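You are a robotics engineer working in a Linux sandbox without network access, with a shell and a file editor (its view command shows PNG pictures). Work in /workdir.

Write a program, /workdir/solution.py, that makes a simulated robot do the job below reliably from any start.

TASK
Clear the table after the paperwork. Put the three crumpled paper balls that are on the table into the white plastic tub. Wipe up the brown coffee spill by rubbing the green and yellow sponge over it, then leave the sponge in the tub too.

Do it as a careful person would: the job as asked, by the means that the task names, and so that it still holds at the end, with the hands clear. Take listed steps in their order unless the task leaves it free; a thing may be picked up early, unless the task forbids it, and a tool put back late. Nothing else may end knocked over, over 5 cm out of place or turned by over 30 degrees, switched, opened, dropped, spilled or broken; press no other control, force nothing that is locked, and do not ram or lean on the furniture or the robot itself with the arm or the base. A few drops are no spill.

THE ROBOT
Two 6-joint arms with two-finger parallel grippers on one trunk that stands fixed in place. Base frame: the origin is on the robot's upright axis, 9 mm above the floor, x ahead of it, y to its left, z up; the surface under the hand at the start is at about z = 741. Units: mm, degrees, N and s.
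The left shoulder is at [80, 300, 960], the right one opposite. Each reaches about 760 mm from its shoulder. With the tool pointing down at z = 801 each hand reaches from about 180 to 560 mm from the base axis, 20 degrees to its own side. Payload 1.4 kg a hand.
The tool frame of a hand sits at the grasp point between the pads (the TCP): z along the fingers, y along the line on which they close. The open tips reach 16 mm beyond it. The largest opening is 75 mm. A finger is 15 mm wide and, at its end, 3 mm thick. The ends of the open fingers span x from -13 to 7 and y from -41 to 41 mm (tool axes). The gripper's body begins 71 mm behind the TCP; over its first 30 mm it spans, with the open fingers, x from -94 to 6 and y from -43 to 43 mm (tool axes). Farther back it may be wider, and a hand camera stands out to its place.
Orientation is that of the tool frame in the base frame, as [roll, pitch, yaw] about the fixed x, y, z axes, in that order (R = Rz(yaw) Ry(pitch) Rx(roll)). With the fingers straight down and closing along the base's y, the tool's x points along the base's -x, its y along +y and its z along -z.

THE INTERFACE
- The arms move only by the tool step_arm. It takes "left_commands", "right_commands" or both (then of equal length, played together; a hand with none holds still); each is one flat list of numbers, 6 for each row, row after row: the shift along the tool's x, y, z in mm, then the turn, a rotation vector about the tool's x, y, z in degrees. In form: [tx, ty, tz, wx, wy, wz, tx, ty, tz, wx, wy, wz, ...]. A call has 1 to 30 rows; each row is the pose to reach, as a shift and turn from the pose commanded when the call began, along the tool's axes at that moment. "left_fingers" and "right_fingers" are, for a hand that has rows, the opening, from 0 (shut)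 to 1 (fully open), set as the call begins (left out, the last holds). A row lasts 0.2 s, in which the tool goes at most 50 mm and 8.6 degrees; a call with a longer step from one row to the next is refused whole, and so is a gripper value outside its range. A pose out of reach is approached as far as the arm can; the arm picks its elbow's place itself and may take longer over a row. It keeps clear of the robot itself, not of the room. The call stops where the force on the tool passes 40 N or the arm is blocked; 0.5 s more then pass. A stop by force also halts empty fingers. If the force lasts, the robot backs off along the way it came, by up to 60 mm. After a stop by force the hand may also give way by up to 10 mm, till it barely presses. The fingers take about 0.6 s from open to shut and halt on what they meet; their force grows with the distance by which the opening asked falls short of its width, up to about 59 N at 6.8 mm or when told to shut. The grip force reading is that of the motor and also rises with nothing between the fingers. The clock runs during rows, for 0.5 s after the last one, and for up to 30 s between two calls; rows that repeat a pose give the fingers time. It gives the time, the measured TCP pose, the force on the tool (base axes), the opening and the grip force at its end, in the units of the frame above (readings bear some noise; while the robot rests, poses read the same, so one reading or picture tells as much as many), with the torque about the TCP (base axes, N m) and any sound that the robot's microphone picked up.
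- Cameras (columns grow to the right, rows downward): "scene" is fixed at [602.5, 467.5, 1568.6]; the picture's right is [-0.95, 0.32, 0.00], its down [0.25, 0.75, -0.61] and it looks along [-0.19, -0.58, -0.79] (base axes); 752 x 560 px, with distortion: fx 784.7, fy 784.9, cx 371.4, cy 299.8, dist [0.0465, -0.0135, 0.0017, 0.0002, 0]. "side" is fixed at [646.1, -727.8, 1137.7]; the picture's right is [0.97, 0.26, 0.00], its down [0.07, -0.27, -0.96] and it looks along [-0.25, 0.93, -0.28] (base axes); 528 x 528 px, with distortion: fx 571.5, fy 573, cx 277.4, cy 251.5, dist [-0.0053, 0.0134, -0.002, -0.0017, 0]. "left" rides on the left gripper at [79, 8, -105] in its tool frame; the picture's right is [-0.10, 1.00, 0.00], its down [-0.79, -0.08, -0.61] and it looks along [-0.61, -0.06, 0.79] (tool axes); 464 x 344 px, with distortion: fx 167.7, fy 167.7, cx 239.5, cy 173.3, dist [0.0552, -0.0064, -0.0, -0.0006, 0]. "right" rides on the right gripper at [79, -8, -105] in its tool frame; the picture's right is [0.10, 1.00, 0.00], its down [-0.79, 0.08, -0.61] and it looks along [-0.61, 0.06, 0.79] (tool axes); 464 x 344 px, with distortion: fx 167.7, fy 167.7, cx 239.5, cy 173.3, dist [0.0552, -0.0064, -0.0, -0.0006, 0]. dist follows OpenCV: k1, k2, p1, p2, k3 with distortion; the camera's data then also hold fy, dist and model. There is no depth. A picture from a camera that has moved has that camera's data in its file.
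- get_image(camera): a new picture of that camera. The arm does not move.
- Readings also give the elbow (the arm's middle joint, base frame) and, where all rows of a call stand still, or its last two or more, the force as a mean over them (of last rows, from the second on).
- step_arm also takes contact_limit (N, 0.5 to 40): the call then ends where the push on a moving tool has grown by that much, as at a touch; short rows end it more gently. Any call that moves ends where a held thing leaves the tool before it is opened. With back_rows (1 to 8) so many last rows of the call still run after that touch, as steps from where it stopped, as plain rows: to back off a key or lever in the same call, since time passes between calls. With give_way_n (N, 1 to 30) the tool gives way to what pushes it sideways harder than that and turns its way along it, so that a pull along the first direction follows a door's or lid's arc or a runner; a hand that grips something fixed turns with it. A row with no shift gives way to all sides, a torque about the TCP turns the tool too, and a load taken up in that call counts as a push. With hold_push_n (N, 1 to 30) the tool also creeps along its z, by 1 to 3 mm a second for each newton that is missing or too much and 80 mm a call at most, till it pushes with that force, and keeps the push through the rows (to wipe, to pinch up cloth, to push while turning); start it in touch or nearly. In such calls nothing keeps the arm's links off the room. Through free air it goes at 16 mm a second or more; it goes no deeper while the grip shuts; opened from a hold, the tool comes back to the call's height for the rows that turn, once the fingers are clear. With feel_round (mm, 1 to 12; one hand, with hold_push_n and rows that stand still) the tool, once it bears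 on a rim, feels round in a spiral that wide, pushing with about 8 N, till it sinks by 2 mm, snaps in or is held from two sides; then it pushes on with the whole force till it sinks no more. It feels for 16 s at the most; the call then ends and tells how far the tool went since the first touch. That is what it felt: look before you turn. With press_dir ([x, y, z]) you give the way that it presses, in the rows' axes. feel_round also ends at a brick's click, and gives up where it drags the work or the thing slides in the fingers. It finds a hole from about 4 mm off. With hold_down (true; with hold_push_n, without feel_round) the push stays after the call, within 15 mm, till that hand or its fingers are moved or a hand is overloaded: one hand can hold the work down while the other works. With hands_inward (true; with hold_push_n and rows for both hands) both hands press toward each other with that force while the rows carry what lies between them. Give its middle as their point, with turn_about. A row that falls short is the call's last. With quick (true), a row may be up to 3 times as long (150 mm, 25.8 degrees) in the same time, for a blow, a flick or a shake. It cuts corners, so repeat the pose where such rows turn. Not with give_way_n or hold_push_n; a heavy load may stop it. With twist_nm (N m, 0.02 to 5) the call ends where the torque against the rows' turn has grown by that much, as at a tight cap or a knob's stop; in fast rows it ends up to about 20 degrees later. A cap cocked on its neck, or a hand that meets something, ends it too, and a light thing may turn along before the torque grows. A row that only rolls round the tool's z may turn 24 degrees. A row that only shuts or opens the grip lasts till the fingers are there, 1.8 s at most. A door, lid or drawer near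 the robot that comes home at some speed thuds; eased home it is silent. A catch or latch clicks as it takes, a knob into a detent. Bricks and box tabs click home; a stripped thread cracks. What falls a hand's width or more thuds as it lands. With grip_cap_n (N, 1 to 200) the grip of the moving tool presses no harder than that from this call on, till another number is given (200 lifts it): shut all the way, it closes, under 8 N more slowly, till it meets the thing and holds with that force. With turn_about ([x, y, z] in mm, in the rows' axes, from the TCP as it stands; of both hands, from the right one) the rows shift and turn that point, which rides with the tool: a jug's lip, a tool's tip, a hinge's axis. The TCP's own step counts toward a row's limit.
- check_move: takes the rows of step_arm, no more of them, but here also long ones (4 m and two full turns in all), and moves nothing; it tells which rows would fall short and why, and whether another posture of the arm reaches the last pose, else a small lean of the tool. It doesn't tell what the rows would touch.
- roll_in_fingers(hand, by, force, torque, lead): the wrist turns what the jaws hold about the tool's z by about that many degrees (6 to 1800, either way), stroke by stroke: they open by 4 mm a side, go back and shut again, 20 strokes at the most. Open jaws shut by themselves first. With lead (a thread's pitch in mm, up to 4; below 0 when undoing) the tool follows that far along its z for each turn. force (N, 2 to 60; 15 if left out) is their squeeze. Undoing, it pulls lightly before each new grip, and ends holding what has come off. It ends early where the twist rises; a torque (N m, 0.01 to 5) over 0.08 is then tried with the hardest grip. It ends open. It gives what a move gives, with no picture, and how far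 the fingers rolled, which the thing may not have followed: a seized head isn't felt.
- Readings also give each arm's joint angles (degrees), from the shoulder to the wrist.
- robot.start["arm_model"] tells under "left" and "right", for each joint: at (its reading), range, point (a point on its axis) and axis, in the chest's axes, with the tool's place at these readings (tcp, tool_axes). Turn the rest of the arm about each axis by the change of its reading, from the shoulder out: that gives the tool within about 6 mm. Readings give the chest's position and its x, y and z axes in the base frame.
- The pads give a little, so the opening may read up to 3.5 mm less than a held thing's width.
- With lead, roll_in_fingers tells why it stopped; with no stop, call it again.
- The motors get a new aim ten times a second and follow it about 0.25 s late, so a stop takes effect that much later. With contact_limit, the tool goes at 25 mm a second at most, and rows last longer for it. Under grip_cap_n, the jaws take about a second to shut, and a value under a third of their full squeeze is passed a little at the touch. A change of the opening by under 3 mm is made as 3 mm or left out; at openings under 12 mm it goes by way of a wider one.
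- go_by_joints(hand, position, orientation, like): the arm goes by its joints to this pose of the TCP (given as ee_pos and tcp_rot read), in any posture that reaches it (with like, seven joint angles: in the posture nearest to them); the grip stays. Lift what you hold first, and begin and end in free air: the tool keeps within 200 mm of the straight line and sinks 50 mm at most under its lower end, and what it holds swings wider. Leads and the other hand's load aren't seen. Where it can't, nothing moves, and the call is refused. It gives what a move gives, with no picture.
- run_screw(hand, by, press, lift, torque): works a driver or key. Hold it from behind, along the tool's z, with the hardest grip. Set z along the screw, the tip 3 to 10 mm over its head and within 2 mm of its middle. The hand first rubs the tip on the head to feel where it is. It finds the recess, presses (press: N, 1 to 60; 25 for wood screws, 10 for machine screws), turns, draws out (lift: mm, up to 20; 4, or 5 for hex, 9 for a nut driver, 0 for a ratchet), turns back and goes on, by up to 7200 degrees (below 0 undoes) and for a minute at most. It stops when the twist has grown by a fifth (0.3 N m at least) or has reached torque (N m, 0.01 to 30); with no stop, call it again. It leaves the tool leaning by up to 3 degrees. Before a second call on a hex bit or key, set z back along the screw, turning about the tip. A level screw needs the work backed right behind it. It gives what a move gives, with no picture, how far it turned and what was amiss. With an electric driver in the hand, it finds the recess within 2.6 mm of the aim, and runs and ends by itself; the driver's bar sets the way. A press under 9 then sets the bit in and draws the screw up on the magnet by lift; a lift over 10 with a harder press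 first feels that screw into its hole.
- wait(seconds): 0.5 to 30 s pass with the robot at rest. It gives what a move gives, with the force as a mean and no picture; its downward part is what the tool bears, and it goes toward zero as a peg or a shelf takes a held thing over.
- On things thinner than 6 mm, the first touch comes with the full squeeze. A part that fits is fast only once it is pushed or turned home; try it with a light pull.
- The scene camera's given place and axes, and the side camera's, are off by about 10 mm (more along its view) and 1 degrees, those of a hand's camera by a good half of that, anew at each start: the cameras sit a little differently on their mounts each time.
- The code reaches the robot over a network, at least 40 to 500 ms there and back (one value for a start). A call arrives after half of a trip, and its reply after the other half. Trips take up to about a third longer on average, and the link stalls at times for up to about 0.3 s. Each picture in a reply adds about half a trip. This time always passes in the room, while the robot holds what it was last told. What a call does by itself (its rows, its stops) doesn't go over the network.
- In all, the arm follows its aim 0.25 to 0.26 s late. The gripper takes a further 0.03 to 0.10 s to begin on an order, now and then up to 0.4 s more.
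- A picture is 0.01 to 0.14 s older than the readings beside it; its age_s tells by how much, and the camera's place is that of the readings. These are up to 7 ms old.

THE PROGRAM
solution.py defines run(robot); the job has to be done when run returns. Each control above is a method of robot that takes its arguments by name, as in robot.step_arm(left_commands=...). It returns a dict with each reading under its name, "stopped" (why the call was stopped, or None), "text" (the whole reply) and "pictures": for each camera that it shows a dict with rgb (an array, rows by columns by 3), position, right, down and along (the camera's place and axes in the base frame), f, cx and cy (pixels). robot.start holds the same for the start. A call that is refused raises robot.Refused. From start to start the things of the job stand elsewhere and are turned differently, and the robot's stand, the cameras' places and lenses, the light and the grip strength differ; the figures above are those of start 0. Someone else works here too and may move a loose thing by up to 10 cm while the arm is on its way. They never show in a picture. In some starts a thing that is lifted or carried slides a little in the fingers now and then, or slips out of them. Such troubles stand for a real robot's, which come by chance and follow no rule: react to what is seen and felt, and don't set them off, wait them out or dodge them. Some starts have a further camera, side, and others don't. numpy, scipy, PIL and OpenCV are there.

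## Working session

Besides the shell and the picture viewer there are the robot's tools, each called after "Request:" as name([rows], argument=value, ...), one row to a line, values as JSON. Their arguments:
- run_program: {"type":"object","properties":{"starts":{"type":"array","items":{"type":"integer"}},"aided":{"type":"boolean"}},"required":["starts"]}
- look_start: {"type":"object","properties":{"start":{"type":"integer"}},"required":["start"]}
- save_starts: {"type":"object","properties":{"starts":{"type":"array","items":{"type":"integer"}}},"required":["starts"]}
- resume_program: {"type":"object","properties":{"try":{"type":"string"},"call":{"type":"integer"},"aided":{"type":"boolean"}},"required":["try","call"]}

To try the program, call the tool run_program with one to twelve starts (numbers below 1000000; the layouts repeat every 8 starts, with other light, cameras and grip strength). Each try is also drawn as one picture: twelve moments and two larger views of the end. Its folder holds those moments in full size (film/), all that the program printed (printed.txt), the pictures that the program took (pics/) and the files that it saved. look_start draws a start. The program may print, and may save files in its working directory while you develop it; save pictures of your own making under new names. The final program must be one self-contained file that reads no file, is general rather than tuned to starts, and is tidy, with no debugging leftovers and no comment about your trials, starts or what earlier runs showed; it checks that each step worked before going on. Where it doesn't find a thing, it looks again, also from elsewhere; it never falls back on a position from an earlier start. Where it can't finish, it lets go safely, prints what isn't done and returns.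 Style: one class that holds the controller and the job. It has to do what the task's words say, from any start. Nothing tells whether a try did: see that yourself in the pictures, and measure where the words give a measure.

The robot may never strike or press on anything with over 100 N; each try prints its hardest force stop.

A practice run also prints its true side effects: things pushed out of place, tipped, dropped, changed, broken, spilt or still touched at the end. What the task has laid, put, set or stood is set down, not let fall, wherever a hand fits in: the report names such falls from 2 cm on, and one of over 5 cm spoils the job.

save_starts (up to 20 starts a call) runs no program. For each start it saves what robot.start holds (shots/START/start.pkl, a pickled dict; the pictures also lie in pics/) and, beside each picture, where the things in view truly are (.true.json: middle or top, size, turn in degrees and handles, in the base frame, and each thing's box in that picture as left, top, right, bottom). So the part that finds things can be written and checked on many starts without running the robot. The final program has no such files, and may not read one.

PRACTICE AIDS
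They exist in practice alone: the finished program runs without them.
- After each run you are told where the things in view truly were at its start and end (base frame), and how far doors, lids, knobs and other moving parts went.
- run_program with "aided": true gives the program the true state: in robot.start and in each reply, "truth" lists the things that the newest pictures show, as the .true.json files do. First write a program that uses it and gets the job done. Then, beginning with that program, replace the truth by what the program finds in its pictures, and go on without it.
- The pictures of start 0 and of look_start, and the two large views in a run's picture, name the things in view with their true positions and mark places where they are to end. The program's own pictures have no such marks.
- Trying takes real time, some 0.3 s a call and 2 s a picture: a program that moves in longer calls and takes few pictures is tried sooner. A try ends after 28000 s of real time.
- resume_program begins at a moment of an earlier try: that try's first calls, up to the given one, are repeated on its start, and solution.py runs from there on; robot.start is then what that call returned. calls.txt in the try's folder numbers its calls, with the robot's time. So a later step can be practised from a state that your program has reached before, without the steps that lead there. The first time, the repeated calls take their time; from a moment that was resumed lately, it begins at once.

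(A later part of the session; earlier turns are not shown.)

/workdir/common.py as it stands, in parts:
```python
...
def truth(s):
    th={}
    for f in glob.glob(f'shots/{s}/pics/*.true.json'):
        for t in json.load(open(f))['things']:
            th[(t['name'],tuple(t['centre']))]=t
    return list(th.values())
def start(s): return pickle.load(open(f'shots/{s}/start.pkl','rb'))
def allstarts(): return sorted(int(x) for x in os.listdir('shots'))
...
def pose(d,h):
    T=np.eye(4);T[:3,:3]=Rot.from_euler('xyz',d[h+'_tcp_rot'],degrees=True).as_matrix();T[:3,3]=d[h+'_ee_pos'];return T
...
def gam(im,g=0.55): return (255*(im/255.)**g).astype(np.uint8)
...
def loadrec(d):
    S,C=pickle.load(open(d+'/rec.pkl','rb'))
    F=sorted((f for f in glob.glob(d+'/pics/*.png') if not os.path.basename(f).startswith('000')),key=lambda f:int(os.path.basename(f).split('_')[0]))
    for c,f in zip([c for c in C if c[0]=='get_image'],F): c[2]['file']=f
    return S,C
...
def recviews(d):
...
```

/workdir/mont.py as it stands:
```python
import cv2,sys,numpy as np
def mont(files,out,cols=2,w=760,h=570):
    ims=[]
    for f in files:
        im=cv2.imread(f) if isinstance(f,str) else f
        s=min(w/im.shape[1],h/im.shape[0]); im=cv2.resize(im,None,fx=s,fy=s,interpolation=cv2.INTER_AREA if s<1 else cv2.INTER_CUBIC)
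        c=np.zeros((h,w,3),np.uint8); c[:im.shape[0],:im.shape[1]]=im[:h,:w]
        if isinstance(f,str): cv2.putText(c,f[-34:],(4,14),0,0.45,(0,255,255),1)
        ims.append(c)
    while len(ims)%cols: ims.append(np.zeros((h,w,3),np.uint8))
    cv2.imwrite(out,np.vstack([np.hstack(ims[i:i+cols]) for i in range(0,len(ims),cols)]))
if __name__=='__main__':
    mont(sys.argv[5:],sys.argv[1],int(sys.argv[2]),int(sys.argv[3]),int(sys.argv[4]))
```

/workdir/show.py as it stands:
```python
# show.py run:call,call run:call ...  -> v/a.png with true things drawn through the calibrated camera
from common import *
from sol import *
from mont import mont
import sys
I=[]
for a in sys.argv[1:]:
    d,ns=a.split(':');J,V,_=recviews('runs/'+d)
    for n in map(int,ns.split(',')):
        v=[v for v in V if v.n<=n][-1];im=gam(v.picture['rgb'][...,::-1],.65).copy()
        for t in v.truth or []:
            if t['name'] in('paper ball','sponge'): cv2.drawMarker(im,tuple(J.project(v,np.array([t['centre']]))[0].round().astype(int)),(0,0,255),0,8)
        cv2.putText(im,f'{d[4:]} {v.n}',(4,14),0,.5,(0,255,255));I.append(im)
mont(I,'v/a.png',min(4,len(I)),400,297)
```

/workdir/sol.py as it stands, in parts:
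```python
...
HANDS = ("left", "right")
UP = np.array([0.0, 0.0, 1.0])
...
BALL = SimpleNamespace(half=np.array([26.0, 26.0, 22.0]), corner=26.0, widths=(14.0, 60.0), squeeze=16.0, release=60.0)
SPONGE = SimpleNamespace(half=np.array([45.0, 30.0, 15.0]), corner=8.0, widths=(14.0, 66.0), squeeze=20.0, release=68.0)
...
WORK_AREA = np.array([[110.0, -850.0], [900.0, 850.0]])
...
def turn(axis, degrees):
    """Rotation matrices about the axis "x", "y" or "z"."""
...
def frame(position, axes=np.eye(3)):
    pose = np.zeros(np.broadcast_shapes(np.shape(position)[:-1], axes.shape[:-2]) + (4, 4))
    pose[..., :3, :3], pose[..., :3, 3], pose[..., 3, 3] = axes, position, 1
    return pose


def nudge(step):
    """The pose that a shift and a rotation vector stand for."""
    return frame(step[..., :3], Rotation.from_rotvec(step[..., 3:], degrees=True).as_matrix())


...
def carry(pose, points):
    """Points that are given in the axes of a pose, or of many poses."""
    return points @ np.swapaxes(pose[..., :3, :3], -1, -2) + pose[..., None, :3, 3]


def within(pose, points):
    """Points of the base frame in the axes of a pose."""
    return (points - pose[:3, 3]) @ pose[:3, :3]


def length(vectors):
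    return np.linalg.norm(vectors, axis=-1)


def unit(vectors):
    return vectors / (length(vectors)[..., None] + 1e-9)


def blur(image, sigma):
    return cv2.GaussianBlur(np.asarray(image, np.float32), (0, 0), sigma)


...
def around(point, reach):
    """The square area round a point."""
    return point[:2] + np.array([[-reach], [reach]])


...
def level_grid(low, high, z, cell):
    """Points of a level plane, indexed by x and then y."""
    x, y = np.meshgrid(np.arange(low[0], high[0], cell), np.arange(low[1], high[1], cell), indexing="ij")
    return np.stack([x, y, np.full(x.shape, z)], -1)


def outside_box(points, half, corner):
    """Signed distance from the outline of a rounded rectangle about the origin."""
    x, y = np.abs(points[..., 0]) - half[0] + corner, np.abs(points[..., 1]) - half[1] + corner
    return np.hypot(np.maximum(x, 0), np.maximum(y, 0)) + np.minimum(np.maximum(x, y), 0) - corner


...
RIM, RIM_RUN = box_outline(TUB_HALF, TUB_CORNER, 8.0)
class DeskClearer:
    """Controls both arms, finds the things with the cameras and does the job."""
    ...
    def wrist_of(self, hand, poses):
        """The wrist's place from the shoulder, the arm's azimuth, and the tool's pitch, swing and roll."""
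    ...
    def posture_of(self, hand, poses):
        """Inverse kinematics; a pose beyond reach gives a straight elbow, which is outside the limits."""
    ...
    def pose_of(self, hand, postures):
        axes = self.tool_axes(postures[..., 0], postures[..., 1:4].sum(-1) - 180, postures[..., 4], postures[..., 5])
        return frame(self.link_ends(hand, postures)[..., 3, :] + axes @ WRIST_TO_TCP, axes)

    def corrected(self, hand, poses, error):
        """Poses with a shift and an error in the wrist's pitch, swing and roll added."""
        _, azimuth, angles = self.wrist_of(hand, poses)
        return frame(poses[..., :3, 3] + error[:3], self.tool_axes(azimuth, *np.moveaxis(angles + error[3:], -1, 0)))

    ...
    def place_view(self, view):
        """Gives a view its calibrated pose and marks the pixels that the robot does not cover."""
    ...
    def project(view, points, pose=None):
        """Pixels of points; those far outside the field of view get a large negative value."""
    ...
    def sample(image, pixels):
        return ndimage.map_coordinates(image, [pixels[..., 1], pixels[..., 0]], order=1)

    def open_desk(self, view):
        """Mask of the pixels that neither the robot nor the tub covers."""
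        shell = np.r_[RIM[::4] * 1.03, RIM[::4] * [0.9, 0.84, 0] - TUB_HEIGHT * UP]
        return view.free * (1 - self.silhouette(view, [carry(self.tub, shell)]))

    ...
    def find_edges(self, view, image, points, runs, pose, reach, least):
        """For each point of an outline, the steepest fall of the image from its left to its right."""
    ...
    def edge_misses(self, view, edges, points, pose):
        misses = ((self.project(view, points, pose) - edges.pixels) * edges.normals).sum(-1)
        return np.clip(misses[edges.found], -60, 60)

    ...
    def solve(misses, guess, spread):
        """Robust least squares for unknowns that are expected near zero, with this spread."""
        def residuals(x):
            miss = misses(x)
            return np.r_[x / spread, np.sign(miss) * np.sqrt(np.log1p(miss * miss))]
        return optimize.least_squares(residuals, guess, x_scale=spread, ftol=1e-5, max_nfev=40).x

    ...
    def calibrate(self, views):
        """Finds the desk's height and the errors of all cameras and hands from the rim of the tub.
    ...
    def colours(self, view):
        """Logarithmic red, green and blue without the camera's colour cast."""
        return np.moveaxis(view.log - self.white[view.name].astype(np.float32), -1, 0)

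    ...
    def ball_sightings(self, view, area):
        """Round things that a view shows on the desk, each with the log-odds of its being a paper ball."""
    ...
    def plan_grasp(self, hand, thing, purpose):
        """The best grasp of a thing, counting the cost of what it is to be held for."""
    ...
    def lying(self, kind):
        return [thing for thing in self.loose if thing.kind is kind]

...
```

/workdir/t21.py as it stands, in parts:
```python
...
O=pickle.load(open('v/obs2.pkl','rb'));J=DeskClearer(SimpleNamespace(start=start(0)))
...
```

```bash
cd /workdir && rm t20.py t21.py && cat > t20.py <<'E'
from t19 import *
for key in [k for k in O if k[0][-6:] in('start3','start4') and k[1]=='right']:
    mount,err,obs=O[key];h=key[1];print(key,err)
    for o in obs:
        if o.edges is None or o.edges.found.mean()<.6: continue
        p0=J.corrected(h,o.read,err)@mount;x=np.zeros(6)
        for sc in(10,2,.7): x=J.solve(lambda x:J.edge_misses(o.view,o.edges,carry(o.tub,RIM),p0@nudge(x))/sc,x,np.array([30,30,30,9,9,9.]))
        T=p0@nudge(x)@np.linalg.inv(mount);m=J.edge_misses(o.view,o.edges,carry(o.tub,RIM),p0@nudge(x))
        print(o.n,o.q.round(0),'f%.2f m%.2f'%(o.edges.found.mean(),np.median(abs(m))),'dp',(T-o.read)[:3,3]@turn('z',o.q[0]),'da',J.wrist_of(h,T)[2]-J.wrist_of(h,o.read)[2],'dq',J.posture_of(h,T)-o.q)
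E
python t20.py
```

```text
('runs/008_start3', 'right') [ 4.9 -6.2 -1.1  6.5 -0.1  4.2]
22 [ 60.  -1. 105.  45.  -0.  -0.] f0.68 m0.30 dp [  0.9 -10.6  -5.3] da [ 6.2 -1.7  4.6] dq [-0.3  5.7 -6.5  7.  -1.7  4.6]
24 [35.  4. 76. 83.  0.  0.] f0.68 m0.12 dp [ 5.4  2.9 -0.7] da [ 4.8 -2.   2.6] dq [ 1.9  6.2 -7.3  5.9 -1.9  2.6]
26 [75.  5. 75. 84. -0. -0.] f0.79 m0.22 dp [  0.3 -15.1 -10.7] da [ 5.5 -1.   5.3] dq [-1.6  4.7 -3.1  3.9 -0.9  5.3]
28 [60. 24. 65. 84.  0. 70.] f0.76 m0.20 dp [-0.  -6.9 -4.9] da [ 5.3 -1.2  4.2] dq [-0.3  5.1 -6.2  6.4 -1.3  4.2]
30 [60. 29. 55. 80.  0.  0.] f0.73 m0.24 dp [ -0.4 -14.4  -7.1] da [ 5.5 -0.5  6. ] dq [ -1.1   7.3 -10.2   8.5  -0.5   5.9]
32 [ 60.  26.  65.  84.   0. -70.] f0.77 m0.22 dp [ -6.7 -15.7 -12. ] da [ 4.2 -0.8  5.9] dq [-1.8  3.3 -2.3  3.2 -0.9  5.9]
104 [61. 46. 51. 61. -0. -5.] f0.72 m0.29 dp [ -6.  -15.8 -13.2] da [ 5.2 -1.1  4.8] dq [-1.   6.2 -9.   8.1 -1.1  4.8]
106 [64. 47. 54. 53.  4.  7.] f0.78 m0.26 dp [ -5.7 -21.  -12.6] da [5.7 0.6 6. ] dq [-1.9  6.3 -9.7  9.2  0.6  6. ]
108 [62. 49. 49. 55.  4.  9.] f0.75 m0.21 dp [ -5.1 -17.1 -12.7] da [5.6 0.3 5.8] dq [ -1.5   7.5 -12.4  10.5   0.4   5.9]
110 [60. 49. 50. 52. 12. 23.] f0.74 m0.26 dp [ -4.4 -13.4 -14.9] da [ 5.9 -1.1  5.2] dq [ -0.8   7.3 -11.9  10.5  -1.    5.3]
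118 [60. 41. 61. 52.  0. -4.] f0.78 m0.23 dp [ -4.5 -16.  -13.3] da [ 5.9 -0.8  5.6] dq [-1.   6.3 -9.2  8.8 -0.9  5.6]
153 [35. 22. 58. 72.  0. -0.] f0.77 m0.19 dp [-0.2  1.1 -2.5] da [ 5.  -2.9  2.7] dq [  1.6   6.8 -11.    9.2  -2.9   2.6]
195 [62. 46. 49. 62. -0. -5.] f0.73 m0.34 dp [ -5.8 -17.2 -12.4] da [ 5.  -0.6  5.2] dq [-1.3  6.  -8.9  7.9 -0.6  5.3]
205 [63. 49. 46. 64.  0. -4.] f0.75 m0.25 dp [ -5.7 -17.7 -12.5] da [ 5.7 -0.4  5.6] dq [ -1.4   8.8 -14.3  11.3  -0.4   5.6]
('runs/008_start4', 'right') [ 0.9  6.9 -0.7 -2.8 -0.2 -0.5]
22 [ 18.  -0. 106.  46.   0.   0.] f0.78 m0.24 dp [-0.7  4.3  4.7] da [-2.4 -1.7 -1.6] dq [ 1.3 -2.3  1.9 -2.  -1.8 -1.6]
24 [-7.  4. 76. 83. -0. -0.] f0.87 m0.24 dp [-1.7  4.   3.2] da [-2.9 -1.2 -1.4] dq [ 1.2 -2.7  2.4 -2.4 -1.2 -1.3]
26 [33.  5. 75. 84.  0.  0.] f0.99 m0.23 dp [2.6 2.5 1.2] da [-2.3 -0.8 -1. ] dq [ 0.9 -1.5  1.4 -2.2 -0.9 -1. ]
28 [18. 24. 66. 84. -0. 70.] f0.81 m0.22 dp [-0.3  0.9  2. ] da [-2.5  0.8 -0.3] dq [-0.2 -2.7  3.4 -3.2  0.7 -0.3]
30 [18. 29. 56. 80.  0.  1.] f0.61 m0.25 dp [0.5 8.2 1.6] da [-2.3 -2.1 -2.1] dq [ 1.8 -2.5  3.6 -3.3 -2.2 -2.1]
32 [ 18.  25.  65.  84.   0. -70.] f0.87 m0.26 dp [ 3.7  3.  -0.2] da [-1.4 -1.8 -1.3] dq [ 1.1 -0.6  0.7 -1.5 -1.8 -1.3]
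49 [14. 32. 75. 72.  0.  2.] f0.67 m0.27 dp [-2.7  2.7 -0. ] da [-4.6 -0.6 -1. ] dq [ 0.5 -5.2  7.2 -6.5 -0.6 -1. ]
59 [15. 33. 73. 73.  1.  1.] f0.71 m0.19 dp [1.2 1.8 2.4] da [-2.6 -0.1 -0.4] dq [ 0.3 -2.4  2.8 -2.9 -0.1 -0.4]
74 [14. 33. 72. 73. -0.  1.] f0.66 m0.20 dp [-0.8  1.5  2.3] da [-3.6 -0.4 -0.7] dq [ 0.3 -4.   5.1 -4.7 -0.5 -0.7]
76 [15. 23. 93. 59.  5. 30.] f0.79 m0.36 dp [2.  0.1 4. ] da [-1.9 -0.2 -0.4] dq [ 0.1 -1.5  0.9 -1.4 -0.3 -0.3]
84 [15. 33. 73. 73.  1.  2.] f0.70 m0.23 dp [1.4 2.2 2.5] da [-2.5 -0.1 -0.3] dq [ 0.4 -2.1  2.4 -2.6 -0.2 -0.3]
99 [14. 35. 71. 73.  0.  1.] f0.68 m0.20 dp [0.9 0.3 2.4] da [-2.7 -0.3 -0.4] dq [ 0.1 -2.5  3.  -3.1 -0.3 -0.4]
109 [14. 34. 73. 72.  0.  1.] f0.69 m0.25 dp [1.5 0.2 1.9] da [-2.4 -0.3 -0.4] dq [ 0.1 -2.2  2.5 -2.7 -0.3 -0.4]
157 [14. 32. 74. 73. -0.  1.] f0.64 m0.17 dp [-3.   2.3  1.3] da [-4.6 -0.7 -1. ] dq [ 0.6 -5.3  7.3 -6.4 -0.7 -0.9]
167 [14. 33. 73. 73. -0.  1.] f0.68 m0.22 dp [ 1.4 -0.1  2.1] da [-2.5 -0.  -0.2] dq [-0.  -2.2  2.6 -2.8 -0.  -0.2]
```

```bash
cd /workdir && cat > t21.py <<'E'
from common import *
from sol import *
import sys
np.set_printoptions(precision=1,suppress=True,linewidth=200)
O=pickle.load(open('v/obs.pkl','rb'))
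old=DeskClearer.corrected
REF=np.array([0,26.7,93.3,60,0,0])
def mk(a,ref):
    def new(s,h,P,e):
        d=s.posture_of(h,old(s,h,s.pose_of(h,ref),e*a))-ref
        return old(s,h,s.pose_of(h,s.posture_of(h,P)+d),e*(1-a))
    return new
for d in sorted(glob.glob('runs/00[789]*')):
  DeskClearer.corrected=old;J,V,V0=recviews(d);T0=J.tub.copy()
  tub=[t for t in V0[0].truth if t['name']=='white tub'][0]
  for name,f in (('cur',old),('joint',mk(1,REF))):
    DeskClearer.corrected=f;J.tub=T0.copy()
    for v in V0: J.place_view(v)
    J.calibrate(V0);s='%s %-5s tub%s'%(d[5:],name,J.tub[:3,3]-tub['centre']-[0,0,50])
    for h in HANDS:
        mount,_,obs=O[(d,h)];M=[]
        for o in obs:
            if o.n>V0[-1].n:
                p=J.corrected(h,o.read,J.error[h])@mount
                M+=[(J.project(o.view,c[None],p)[0]-u)*dist/168 for c,u,dist in o.balls if dist<330]
        s+=' | %s'%J.error[h]+(' n%d mean%s rms%.1f'%(len(M),np.mean(M,0),np.sqrt(np.mean(np.square(M))*2)) if M else '')
    print(s)
E
python t21.py
```

```text
007_start2 cur   tub[-1.9  2.5 -5.5] | [-2.9 -1.9  0.2 -3.   2.4 -1.5] n7 mean[4. 5.] rms8.5 | [ 3.1 -0.1 -1.   2.8  1.8 -5.6]
007_start2 joint tub[-0.7 -4.1 -9.7] | [ 4.2 -5.5 -6.1 -1.8  1.9 -3. ] n7 mean[22.9 -0.4] rms27.9 | [-2.6  1.1 -4.7  3.   1.3 -6.3]
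008_start0 cur   tub[-6.4  1.  -3.2] | [-2.7  2.  -2.6  0.9 -1.7  0.5] | [ 2.8 -3.1  0.1  3.9 -0.1  1.4] n7 mean[-3.1  1.1] rms7.1
008_start0 joint tub[-11.8  -7.  -10.2] | [-5.9 -7.3 -6.6  1.5 -1.9 -0.4] | [-12.4  -3.4  -4.4   3.7  -0.4   1. ] n7 mean[-2.1 24.3] rms24.8
008_start3 cur   tub[-8.6  2.4 -1.9] | [-4.9  2.9 -0.7  1.7  0.3 -2.6] n3 mean[1.6 6.2] rms7.4 | [ 5.  -6.4 -1.3  6.5 -0.   4.2] n1 mean[-3.9 -1.4] rms4.2
008_start3 joint tub[-11.2  -7.7  -3.4] | [-6.3 -9.3 -0.7  1.3 -0.1 -4.9] n3 mean[25.8  8.7] rms27.7 | [-13.3  -6.4  -1.6   6.    0.1   3. ] n1 mean[-3.  25.1] rms25.3
008_start34 cur   tub[-3.8  0.5 -4.6] | [-1.2 -2.  -1.1 -2.3  2.3 -1.2] | [ 0.9  0.4  0.2  2.9  1.2 -6.1] n20 mean[-11.1  -7.7] rms16.0
008_start34 joint tub[ -1.8  -6.1 -10. ] | [ 4.2 -3.8 -5.4 -1.3  2.4 -2.3] | [-5.   1.8 -3.5  2.7  0.6 -7.1] n20 mean[-1.5 15.1] rms17.8
008_start4 cur   tub[ 2.2  5.7 -3.7] | [ 0.6 -5.  -2.7 -4.6 -1.7  3.5] | [ 0.9  6.9 -0.7 -2.8 -0.3 -0.5] n3 mean[-11.    6.4] rms13.5
008_start4 joint tub[  5.8  -4.  -11.1] | [15.4 -6.1 -5.6 -2.9 -1.4  3.1] | [ 5.  -4.  -8.1 -1.4 -0.2 -1.1] n3 mean[2.1 8.7] rms10.4
```

```bash
cd /workdir
cat >> common.py <<'E'
def world(s):
    "controller whose map is the truth of a start"
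    from sol import DeskClearer,SimpleNamespace,frame,turn,BALL,SPONGE,level_grid,WORK_AREA,outside_box,within
    J=DeskClearer(SimpleNamespace(start=start(s)));G=level_grid(*WORK_AREA,0,4.);J.clutter=np.full(G.shape[:2],500.)
    for t in truth(s):
        P=frame(np.array(t.get('centre',[0,0,0]),float),turn('z',t.get('yaw',0)))
        if t['name']=='white tub': J.desk=P[2,3]-50;P[2,3]+=47;J.tub=P
        elif t['name']=='paper ball': J.loose.append(SimpleNamespace(kind=BALL,pose=frame(P[:3,3]),size=t['size']))
        elif t['name']=='sponge': J.loose.append(SimpleNamespace(kind=SPONGE,pose=P))
        elif 'size' in t and 'page' not in t['name']: J.clutter=np.minimum(J.clutter,outside_box(within(P,G),np.array(t['size'])/2,0))
    return J
E
cat > t22.py <<'E'
from common import *
from sol import *
import sys
from multiprocessing import Pool
def f(s):
    J=world(s);o=[]
    for b in J.lying(BALL):
        keep=J.loose;J.loose=[b]+J.lying(SPONGE)
        P=[J.plan_grasp(h,b,lambda l:0) for h in HANDS];p=min(P,key=lambda p:p.cost);J.loose=keep
        if p.cost>5: o.append('%s r%.0f c%.0f t%.0f'%(p.hand[0],length((b.pose[:3,3]-J.shoulder[p.hand])[:2]),p.cost,np.degrees(np.arccos(-p.pose[2,2])) if p.pose is not None else 0))
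    return s,o,b.size
R=Pool(2).map(f,allstarts())
for l in range(8): print(l,'; '.join('%d:%s'%(s,','.join(o)) for s,o,_ in R if s%8==l and o))
print({tuple(z) for *_,z in R})
E
time python t22.py
```

```text
0 0:r r731 c22 t63; 8:r r731 c22 t63; 32:l r644 c6 t57; 40:l r711 c24 t59; 48:r r731 c22 t63
1 
2 10:l r608 c6 t40; 26:l r608 c6 t40; 34:l r699 c27 t57,r r744 c24 t65
3 27:l r730 c12 t59; 59:l r731 c16 t62
4 
5 
6 
7 7:l r706 c6 t57; 15:l r705 c6 t57; 23:l r705 c6 t57; 31:l r705 c6 t57; 39:l r706 c6 t57; 47:l r706 c6 t57; 55:l r705 c6 t57
{(55.0, 50.0, 46.0)}
real	0m21.052s
user	0m37.426s
sys	0m2.250s
```

```bash
cd /workdir && cat > t23.py <<'E'
from common import *
from sol import *
from mont import mont
np.set_printoptions(precision=1,suppress=True,linewidth=200)
I=[]
for d in sorted(glob.glob('runs/00[789]*')):
    J,V,V0=recviews(d);s=d[5:]
    for v in V[len(V0):]:
        if v.name not in HANDS: continue
        for t in v.truth or []:
            c=np.array(t.get('centre',0),float)
            if t['name']!='paper ball' or c[2]>J.desk+35 or length(c-v.pose[:3,3])>230: continue
            S=[g for g in J.ball_sightings(v,around(c,60)) if g.odds>-3 and length(np.cross(g.middle-c,unit(c-v.pose[:3,3])))<25]
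            if not S: continue
            m=S[0].middle;ray=unit(m-v.pose[:3,3]);a=unit(np.cross(ray,UP));ang=np.radians(np.arange(0,360,10))[:,None]
            ring=np.cos(ang)*a+np.sin(ang)*np.cross(ray,a);runs=np.cross(ring,ray);ring=ring*24
            r,g,b=J.colours(v);tint=np.hypot(blur(b-r,.8),1.5*blur(g-(r+b)/2,.8));pale=b-1.5*np.clip(tint,.08,.5)
            x=np.zeros(3);px=168/length(m-v.pose[:3,3])
            for reach in(9,5):
                e=J.find_edges(v,pale,m+x+ring,runs,v.pose,reach*px,.15);e.found&=J.sample(J.open_desk(v),e.line).min(1)>.99
                x=J.solve(lambda x:J.edge_misses(v,e,m+x+ring,v.pose)/(2*px),x,np.full(3,50.))
            s+=' | %d%s el%.0f n%d plane%+.0f size%+.0f'%(v.n,v.name[0],np.degrees(np.arcsin(-ray[2])),e.found.sum(),(m-c)@ray,(m+x-c)@ray)
            u=J.project(v,m[None])[0];o=u-45*px;k=100/(90*px)
            im=cv2.warpAffine(gam(v.picture['rgb'][...,::-1]),np.c_[k*np.eye(2),-k*o],(100,100))
            for p in e.pixels[e.found]: cv2.circle(im,tuple(((p-o)*k).round().astype(int)),1,(0,0,255),-1)
            I.append(im)
    print(s)
mont(I,'v/a.png',8,130,130)
E
python t23.py
```

```text
007_start2 | 40l el28 n35 plane-9 size-6 | 62l el36 n34 plane-4 size-10 | 62l el42 n33 plane-9 size-20 | 86l el49 n20 plane-0 size-23
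008_start0 | 40r el41 n35 plane-4 size-6 | 40r el50 n36 plane-2 size-18 | 65r el21 n32 plane+14 size+15 | 92r el47 n35 plane-2 size-9
008_start3 | 40l el54 n36 plane-9 size-18 | 65l el27 n25 plane-16 size-26 | 91r el25 n34 plane+21 size+16 | 95r el27 n34 plane+26 size+33
008_start34 | 49r el14 n31 plane+40 size+39 | 49r el18 n33 plane+26 size+11 | 53r el18 n32 plane+48 size+48 | 71r el13 n23 plane+46 size+17 | 71r el18 n31 plane+24 size+39 | 90r el13 n21 plane+46 size+22 | 90r el18 n33 plane+23 size+14 | 108r el14 n23 plane+45 size+25 | 108r el19 n33 plane+23 size+14 | 112r el12 n17 plane+55 size+26 | 112r el18 n24 plane+24 size+25 | 131r el14 n28 plane+40 size+37 | 131r el18 n32 plane+26 size+13 | 135r el19 n34 plane+46 size+29 | 135r el27 n28 plane+35 size+35 | 139r el16 n32 plane+31 size+49 | 139r el20 n29 plane+25 size+7 | 159r el13 n32 plane+45 size+35 | 159r el17 n33 plane+28 size+16 | 178r el13 n27 plane+47 size+54 | 178r el18 n33 plane+25 size+15
008_start4 | 40r el65 n36 plane-1 size-14 | 65r el47 n35 plane-11 size-19 | 90r el33 n35 plane-20 size+12
```

View /workdir/v/a.png

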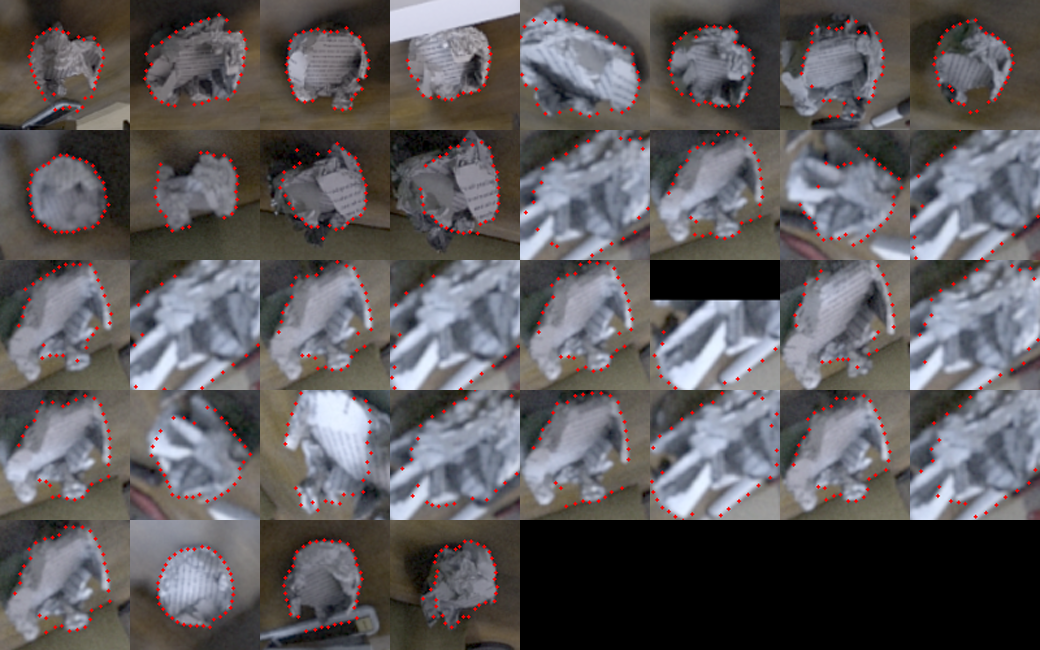

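```bash
cd /workdir
cat > calls.py <<'E'
# calls.py run a b : compact readings
from common import *
import sys
S,C=loadrec('runs/'+sys.argv[1])
for n in range(int(sys.argv[2]),min(int(sys.argv[3]),len(C))+1):
    name,kw,r=C[n-1]
    if name=='get_image': print(n,kw['camera'],[(t['name'][-4:],[int(x) for x in t['centre']],int(t['yaw']),t['tilt']) for t in r.get('truth') or [] if t['name'] in('sponge','white tub')+(('paper ball',) if len(sys.argv)>4 else ())]);continue
    h='left' if 'left_commands' in kw else 'right'
    print(n,h[0],'t%.0f'%r['t'],len(kw.get(h+'_commands',[]))//6,np.round(r[h+'_ee_pos']).astype(int),'w',r[h+'_grip_width'],'g',r[h+'_grasp_force'],'F',np.round(r[h+'_contact_force']).astype(int),r['stopped'] or '',*[str(v)[:80] for k,v in r.items() if 'sound' in k or 'hear' in k])
E
python calls.py 008_start3 128 139; python show.py 008_start3:124,128,160 008_start34:36
```

```text
Traceback (most recent call last):
  File "/workdir/calls.py", line 7, in <module>
    if name=='get_image': print(n,kw['camera'],[(t['name'][-4:],[int(x) for x in t['centre']],int(t['yaw']),t['tilt']) for t in r.get('truth') or [] if t['name'] in('sponge','white tub')+(('paper ball',) if len(sys.argv)>4 else ())]);continue
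                                                                                                  ~^^^^^^^
KeyError: 'yaw'
```

View /workdir/v/a.png

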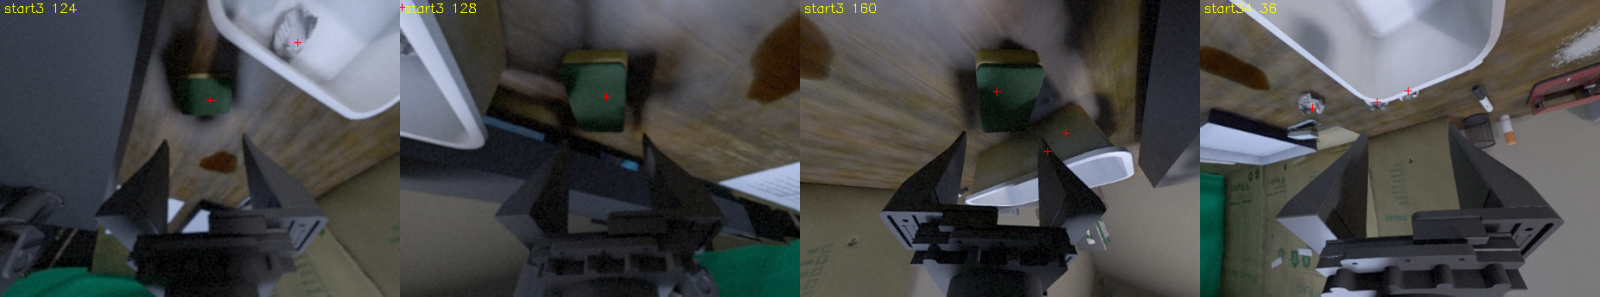

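```bash
cd /workdir && sed -i "s/int(t\['yaw'\]),t\['tilt'\]/t.get('yaw'),t.get('tilt')/" calls.py && python calls.py 008_start3 128 139; python - <<'E'
from common import *
S,C=loadrec('runs/008_start3')
for n in(134,135): print(C[n-1][2]['text'][:60],'...',[ (k,v) for k,v in C[n-1][2].items() if k not in S and k!='truth'])
E
python calls.py 008_start3 165 177
```

```text
128 left [(' tub', [335, 191, 802], -178.0, 0), ('onge', [260, 17, 768], None, None)]
129 l t265 3 [267  11 830] w 75.0 g 0.0 F [-4  3  1] 
130 l t266 2 [266  13 826] w 75.0 g 0.0 F [0 0 2] 
131 l t268 4 [265  16 796] w 75.0 g 0.1 F [-1  0  1] 
132 l t269 3 [263  19 784] w 75.0 g 0.0 F [-1  0  2] 
133 l t276 8 [262  20 785] w 24.0 g 15.9 F [-1  0  4] 
134 l t278 6 [266  14 832] w 21.8 g 15.4 F [ 5 -4 -1] 
135 l t280 6 [266  15 907] w 2.8 g 48.2 F [-4  4 -3] 
136 l t282 4 [266  15 908] w 75.0 g 0.1 F [ 2 -2 -2] 
137 l t288 30 [ 260  344 1027] w 75.0 g 0.0 F [4 0 3] 
138 l t292 16 [  97  436 1006] w 75.0 g 0.1 F [1 2 2] 
139 scene [(' tub', [335, 191, 802], -178.0, 0), ('onge', [290, 43, 768], None, None)]
t: 277.6
left_ee_pos: [266.3, 13.9, 832.5]
left_tcp_rot: [-1 ... [("left joints allow a turn about the tool's z of", [20.0, -220.0])]
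t: 279.7
left_ee_pos: [265.6, 14.6, 907.4]
left_tcp_rot: [-1 ... [("left joints allow a turn about the tool's z of", [20.0, -220.0])]
165 r t356 8 [281  73 792] w 21.5 g 15.0 F [-2  0  3] 
166 r t357 6 [289  38 822] w 20.0 g 15.9 F [ 0  0 -2] 
167 r t359 6 [286  36 904] w 20.0 g 16.0 F [ 0  0 -3] 
168 r t362 12 [ 394 -188  921] w 20.0 g 16.2 F [5 1 0] 
169 r t365 10 [ 396 -189  821] w 20.0 g 16.2 F [-1  1  1] 
170 r t366 4 [ 397 -189  791] w 20.0 g 16.7 F [-2  0  5] 
171 r t368 6 [ 399 -188  787] w 20.2 g 16.7 F [-1  1  5] 
172 r t375 30 [ 394 -153  784] w 20.2 g 16.8 F [-8  3 10] 
173 r t382 30 [ 404 -108  790] w 18.8 g 16.1 F [-2  0  7] 
174 r t388 30 [ 437 -116  788] w 18.5 g 15.5 F [-7  1  7] 
175 r t390 4 [ 440 -120  788] w 18.2 g 16.1 F [-5  2  8] 
176 r t392 8 [ 444 -142  845] w 18.0 g 15.9 F [-3  0 -3] 
177 r t394 5 [ 440 -143  910] w 18.0 g 16.7 F [ 0  0 -1] 
```

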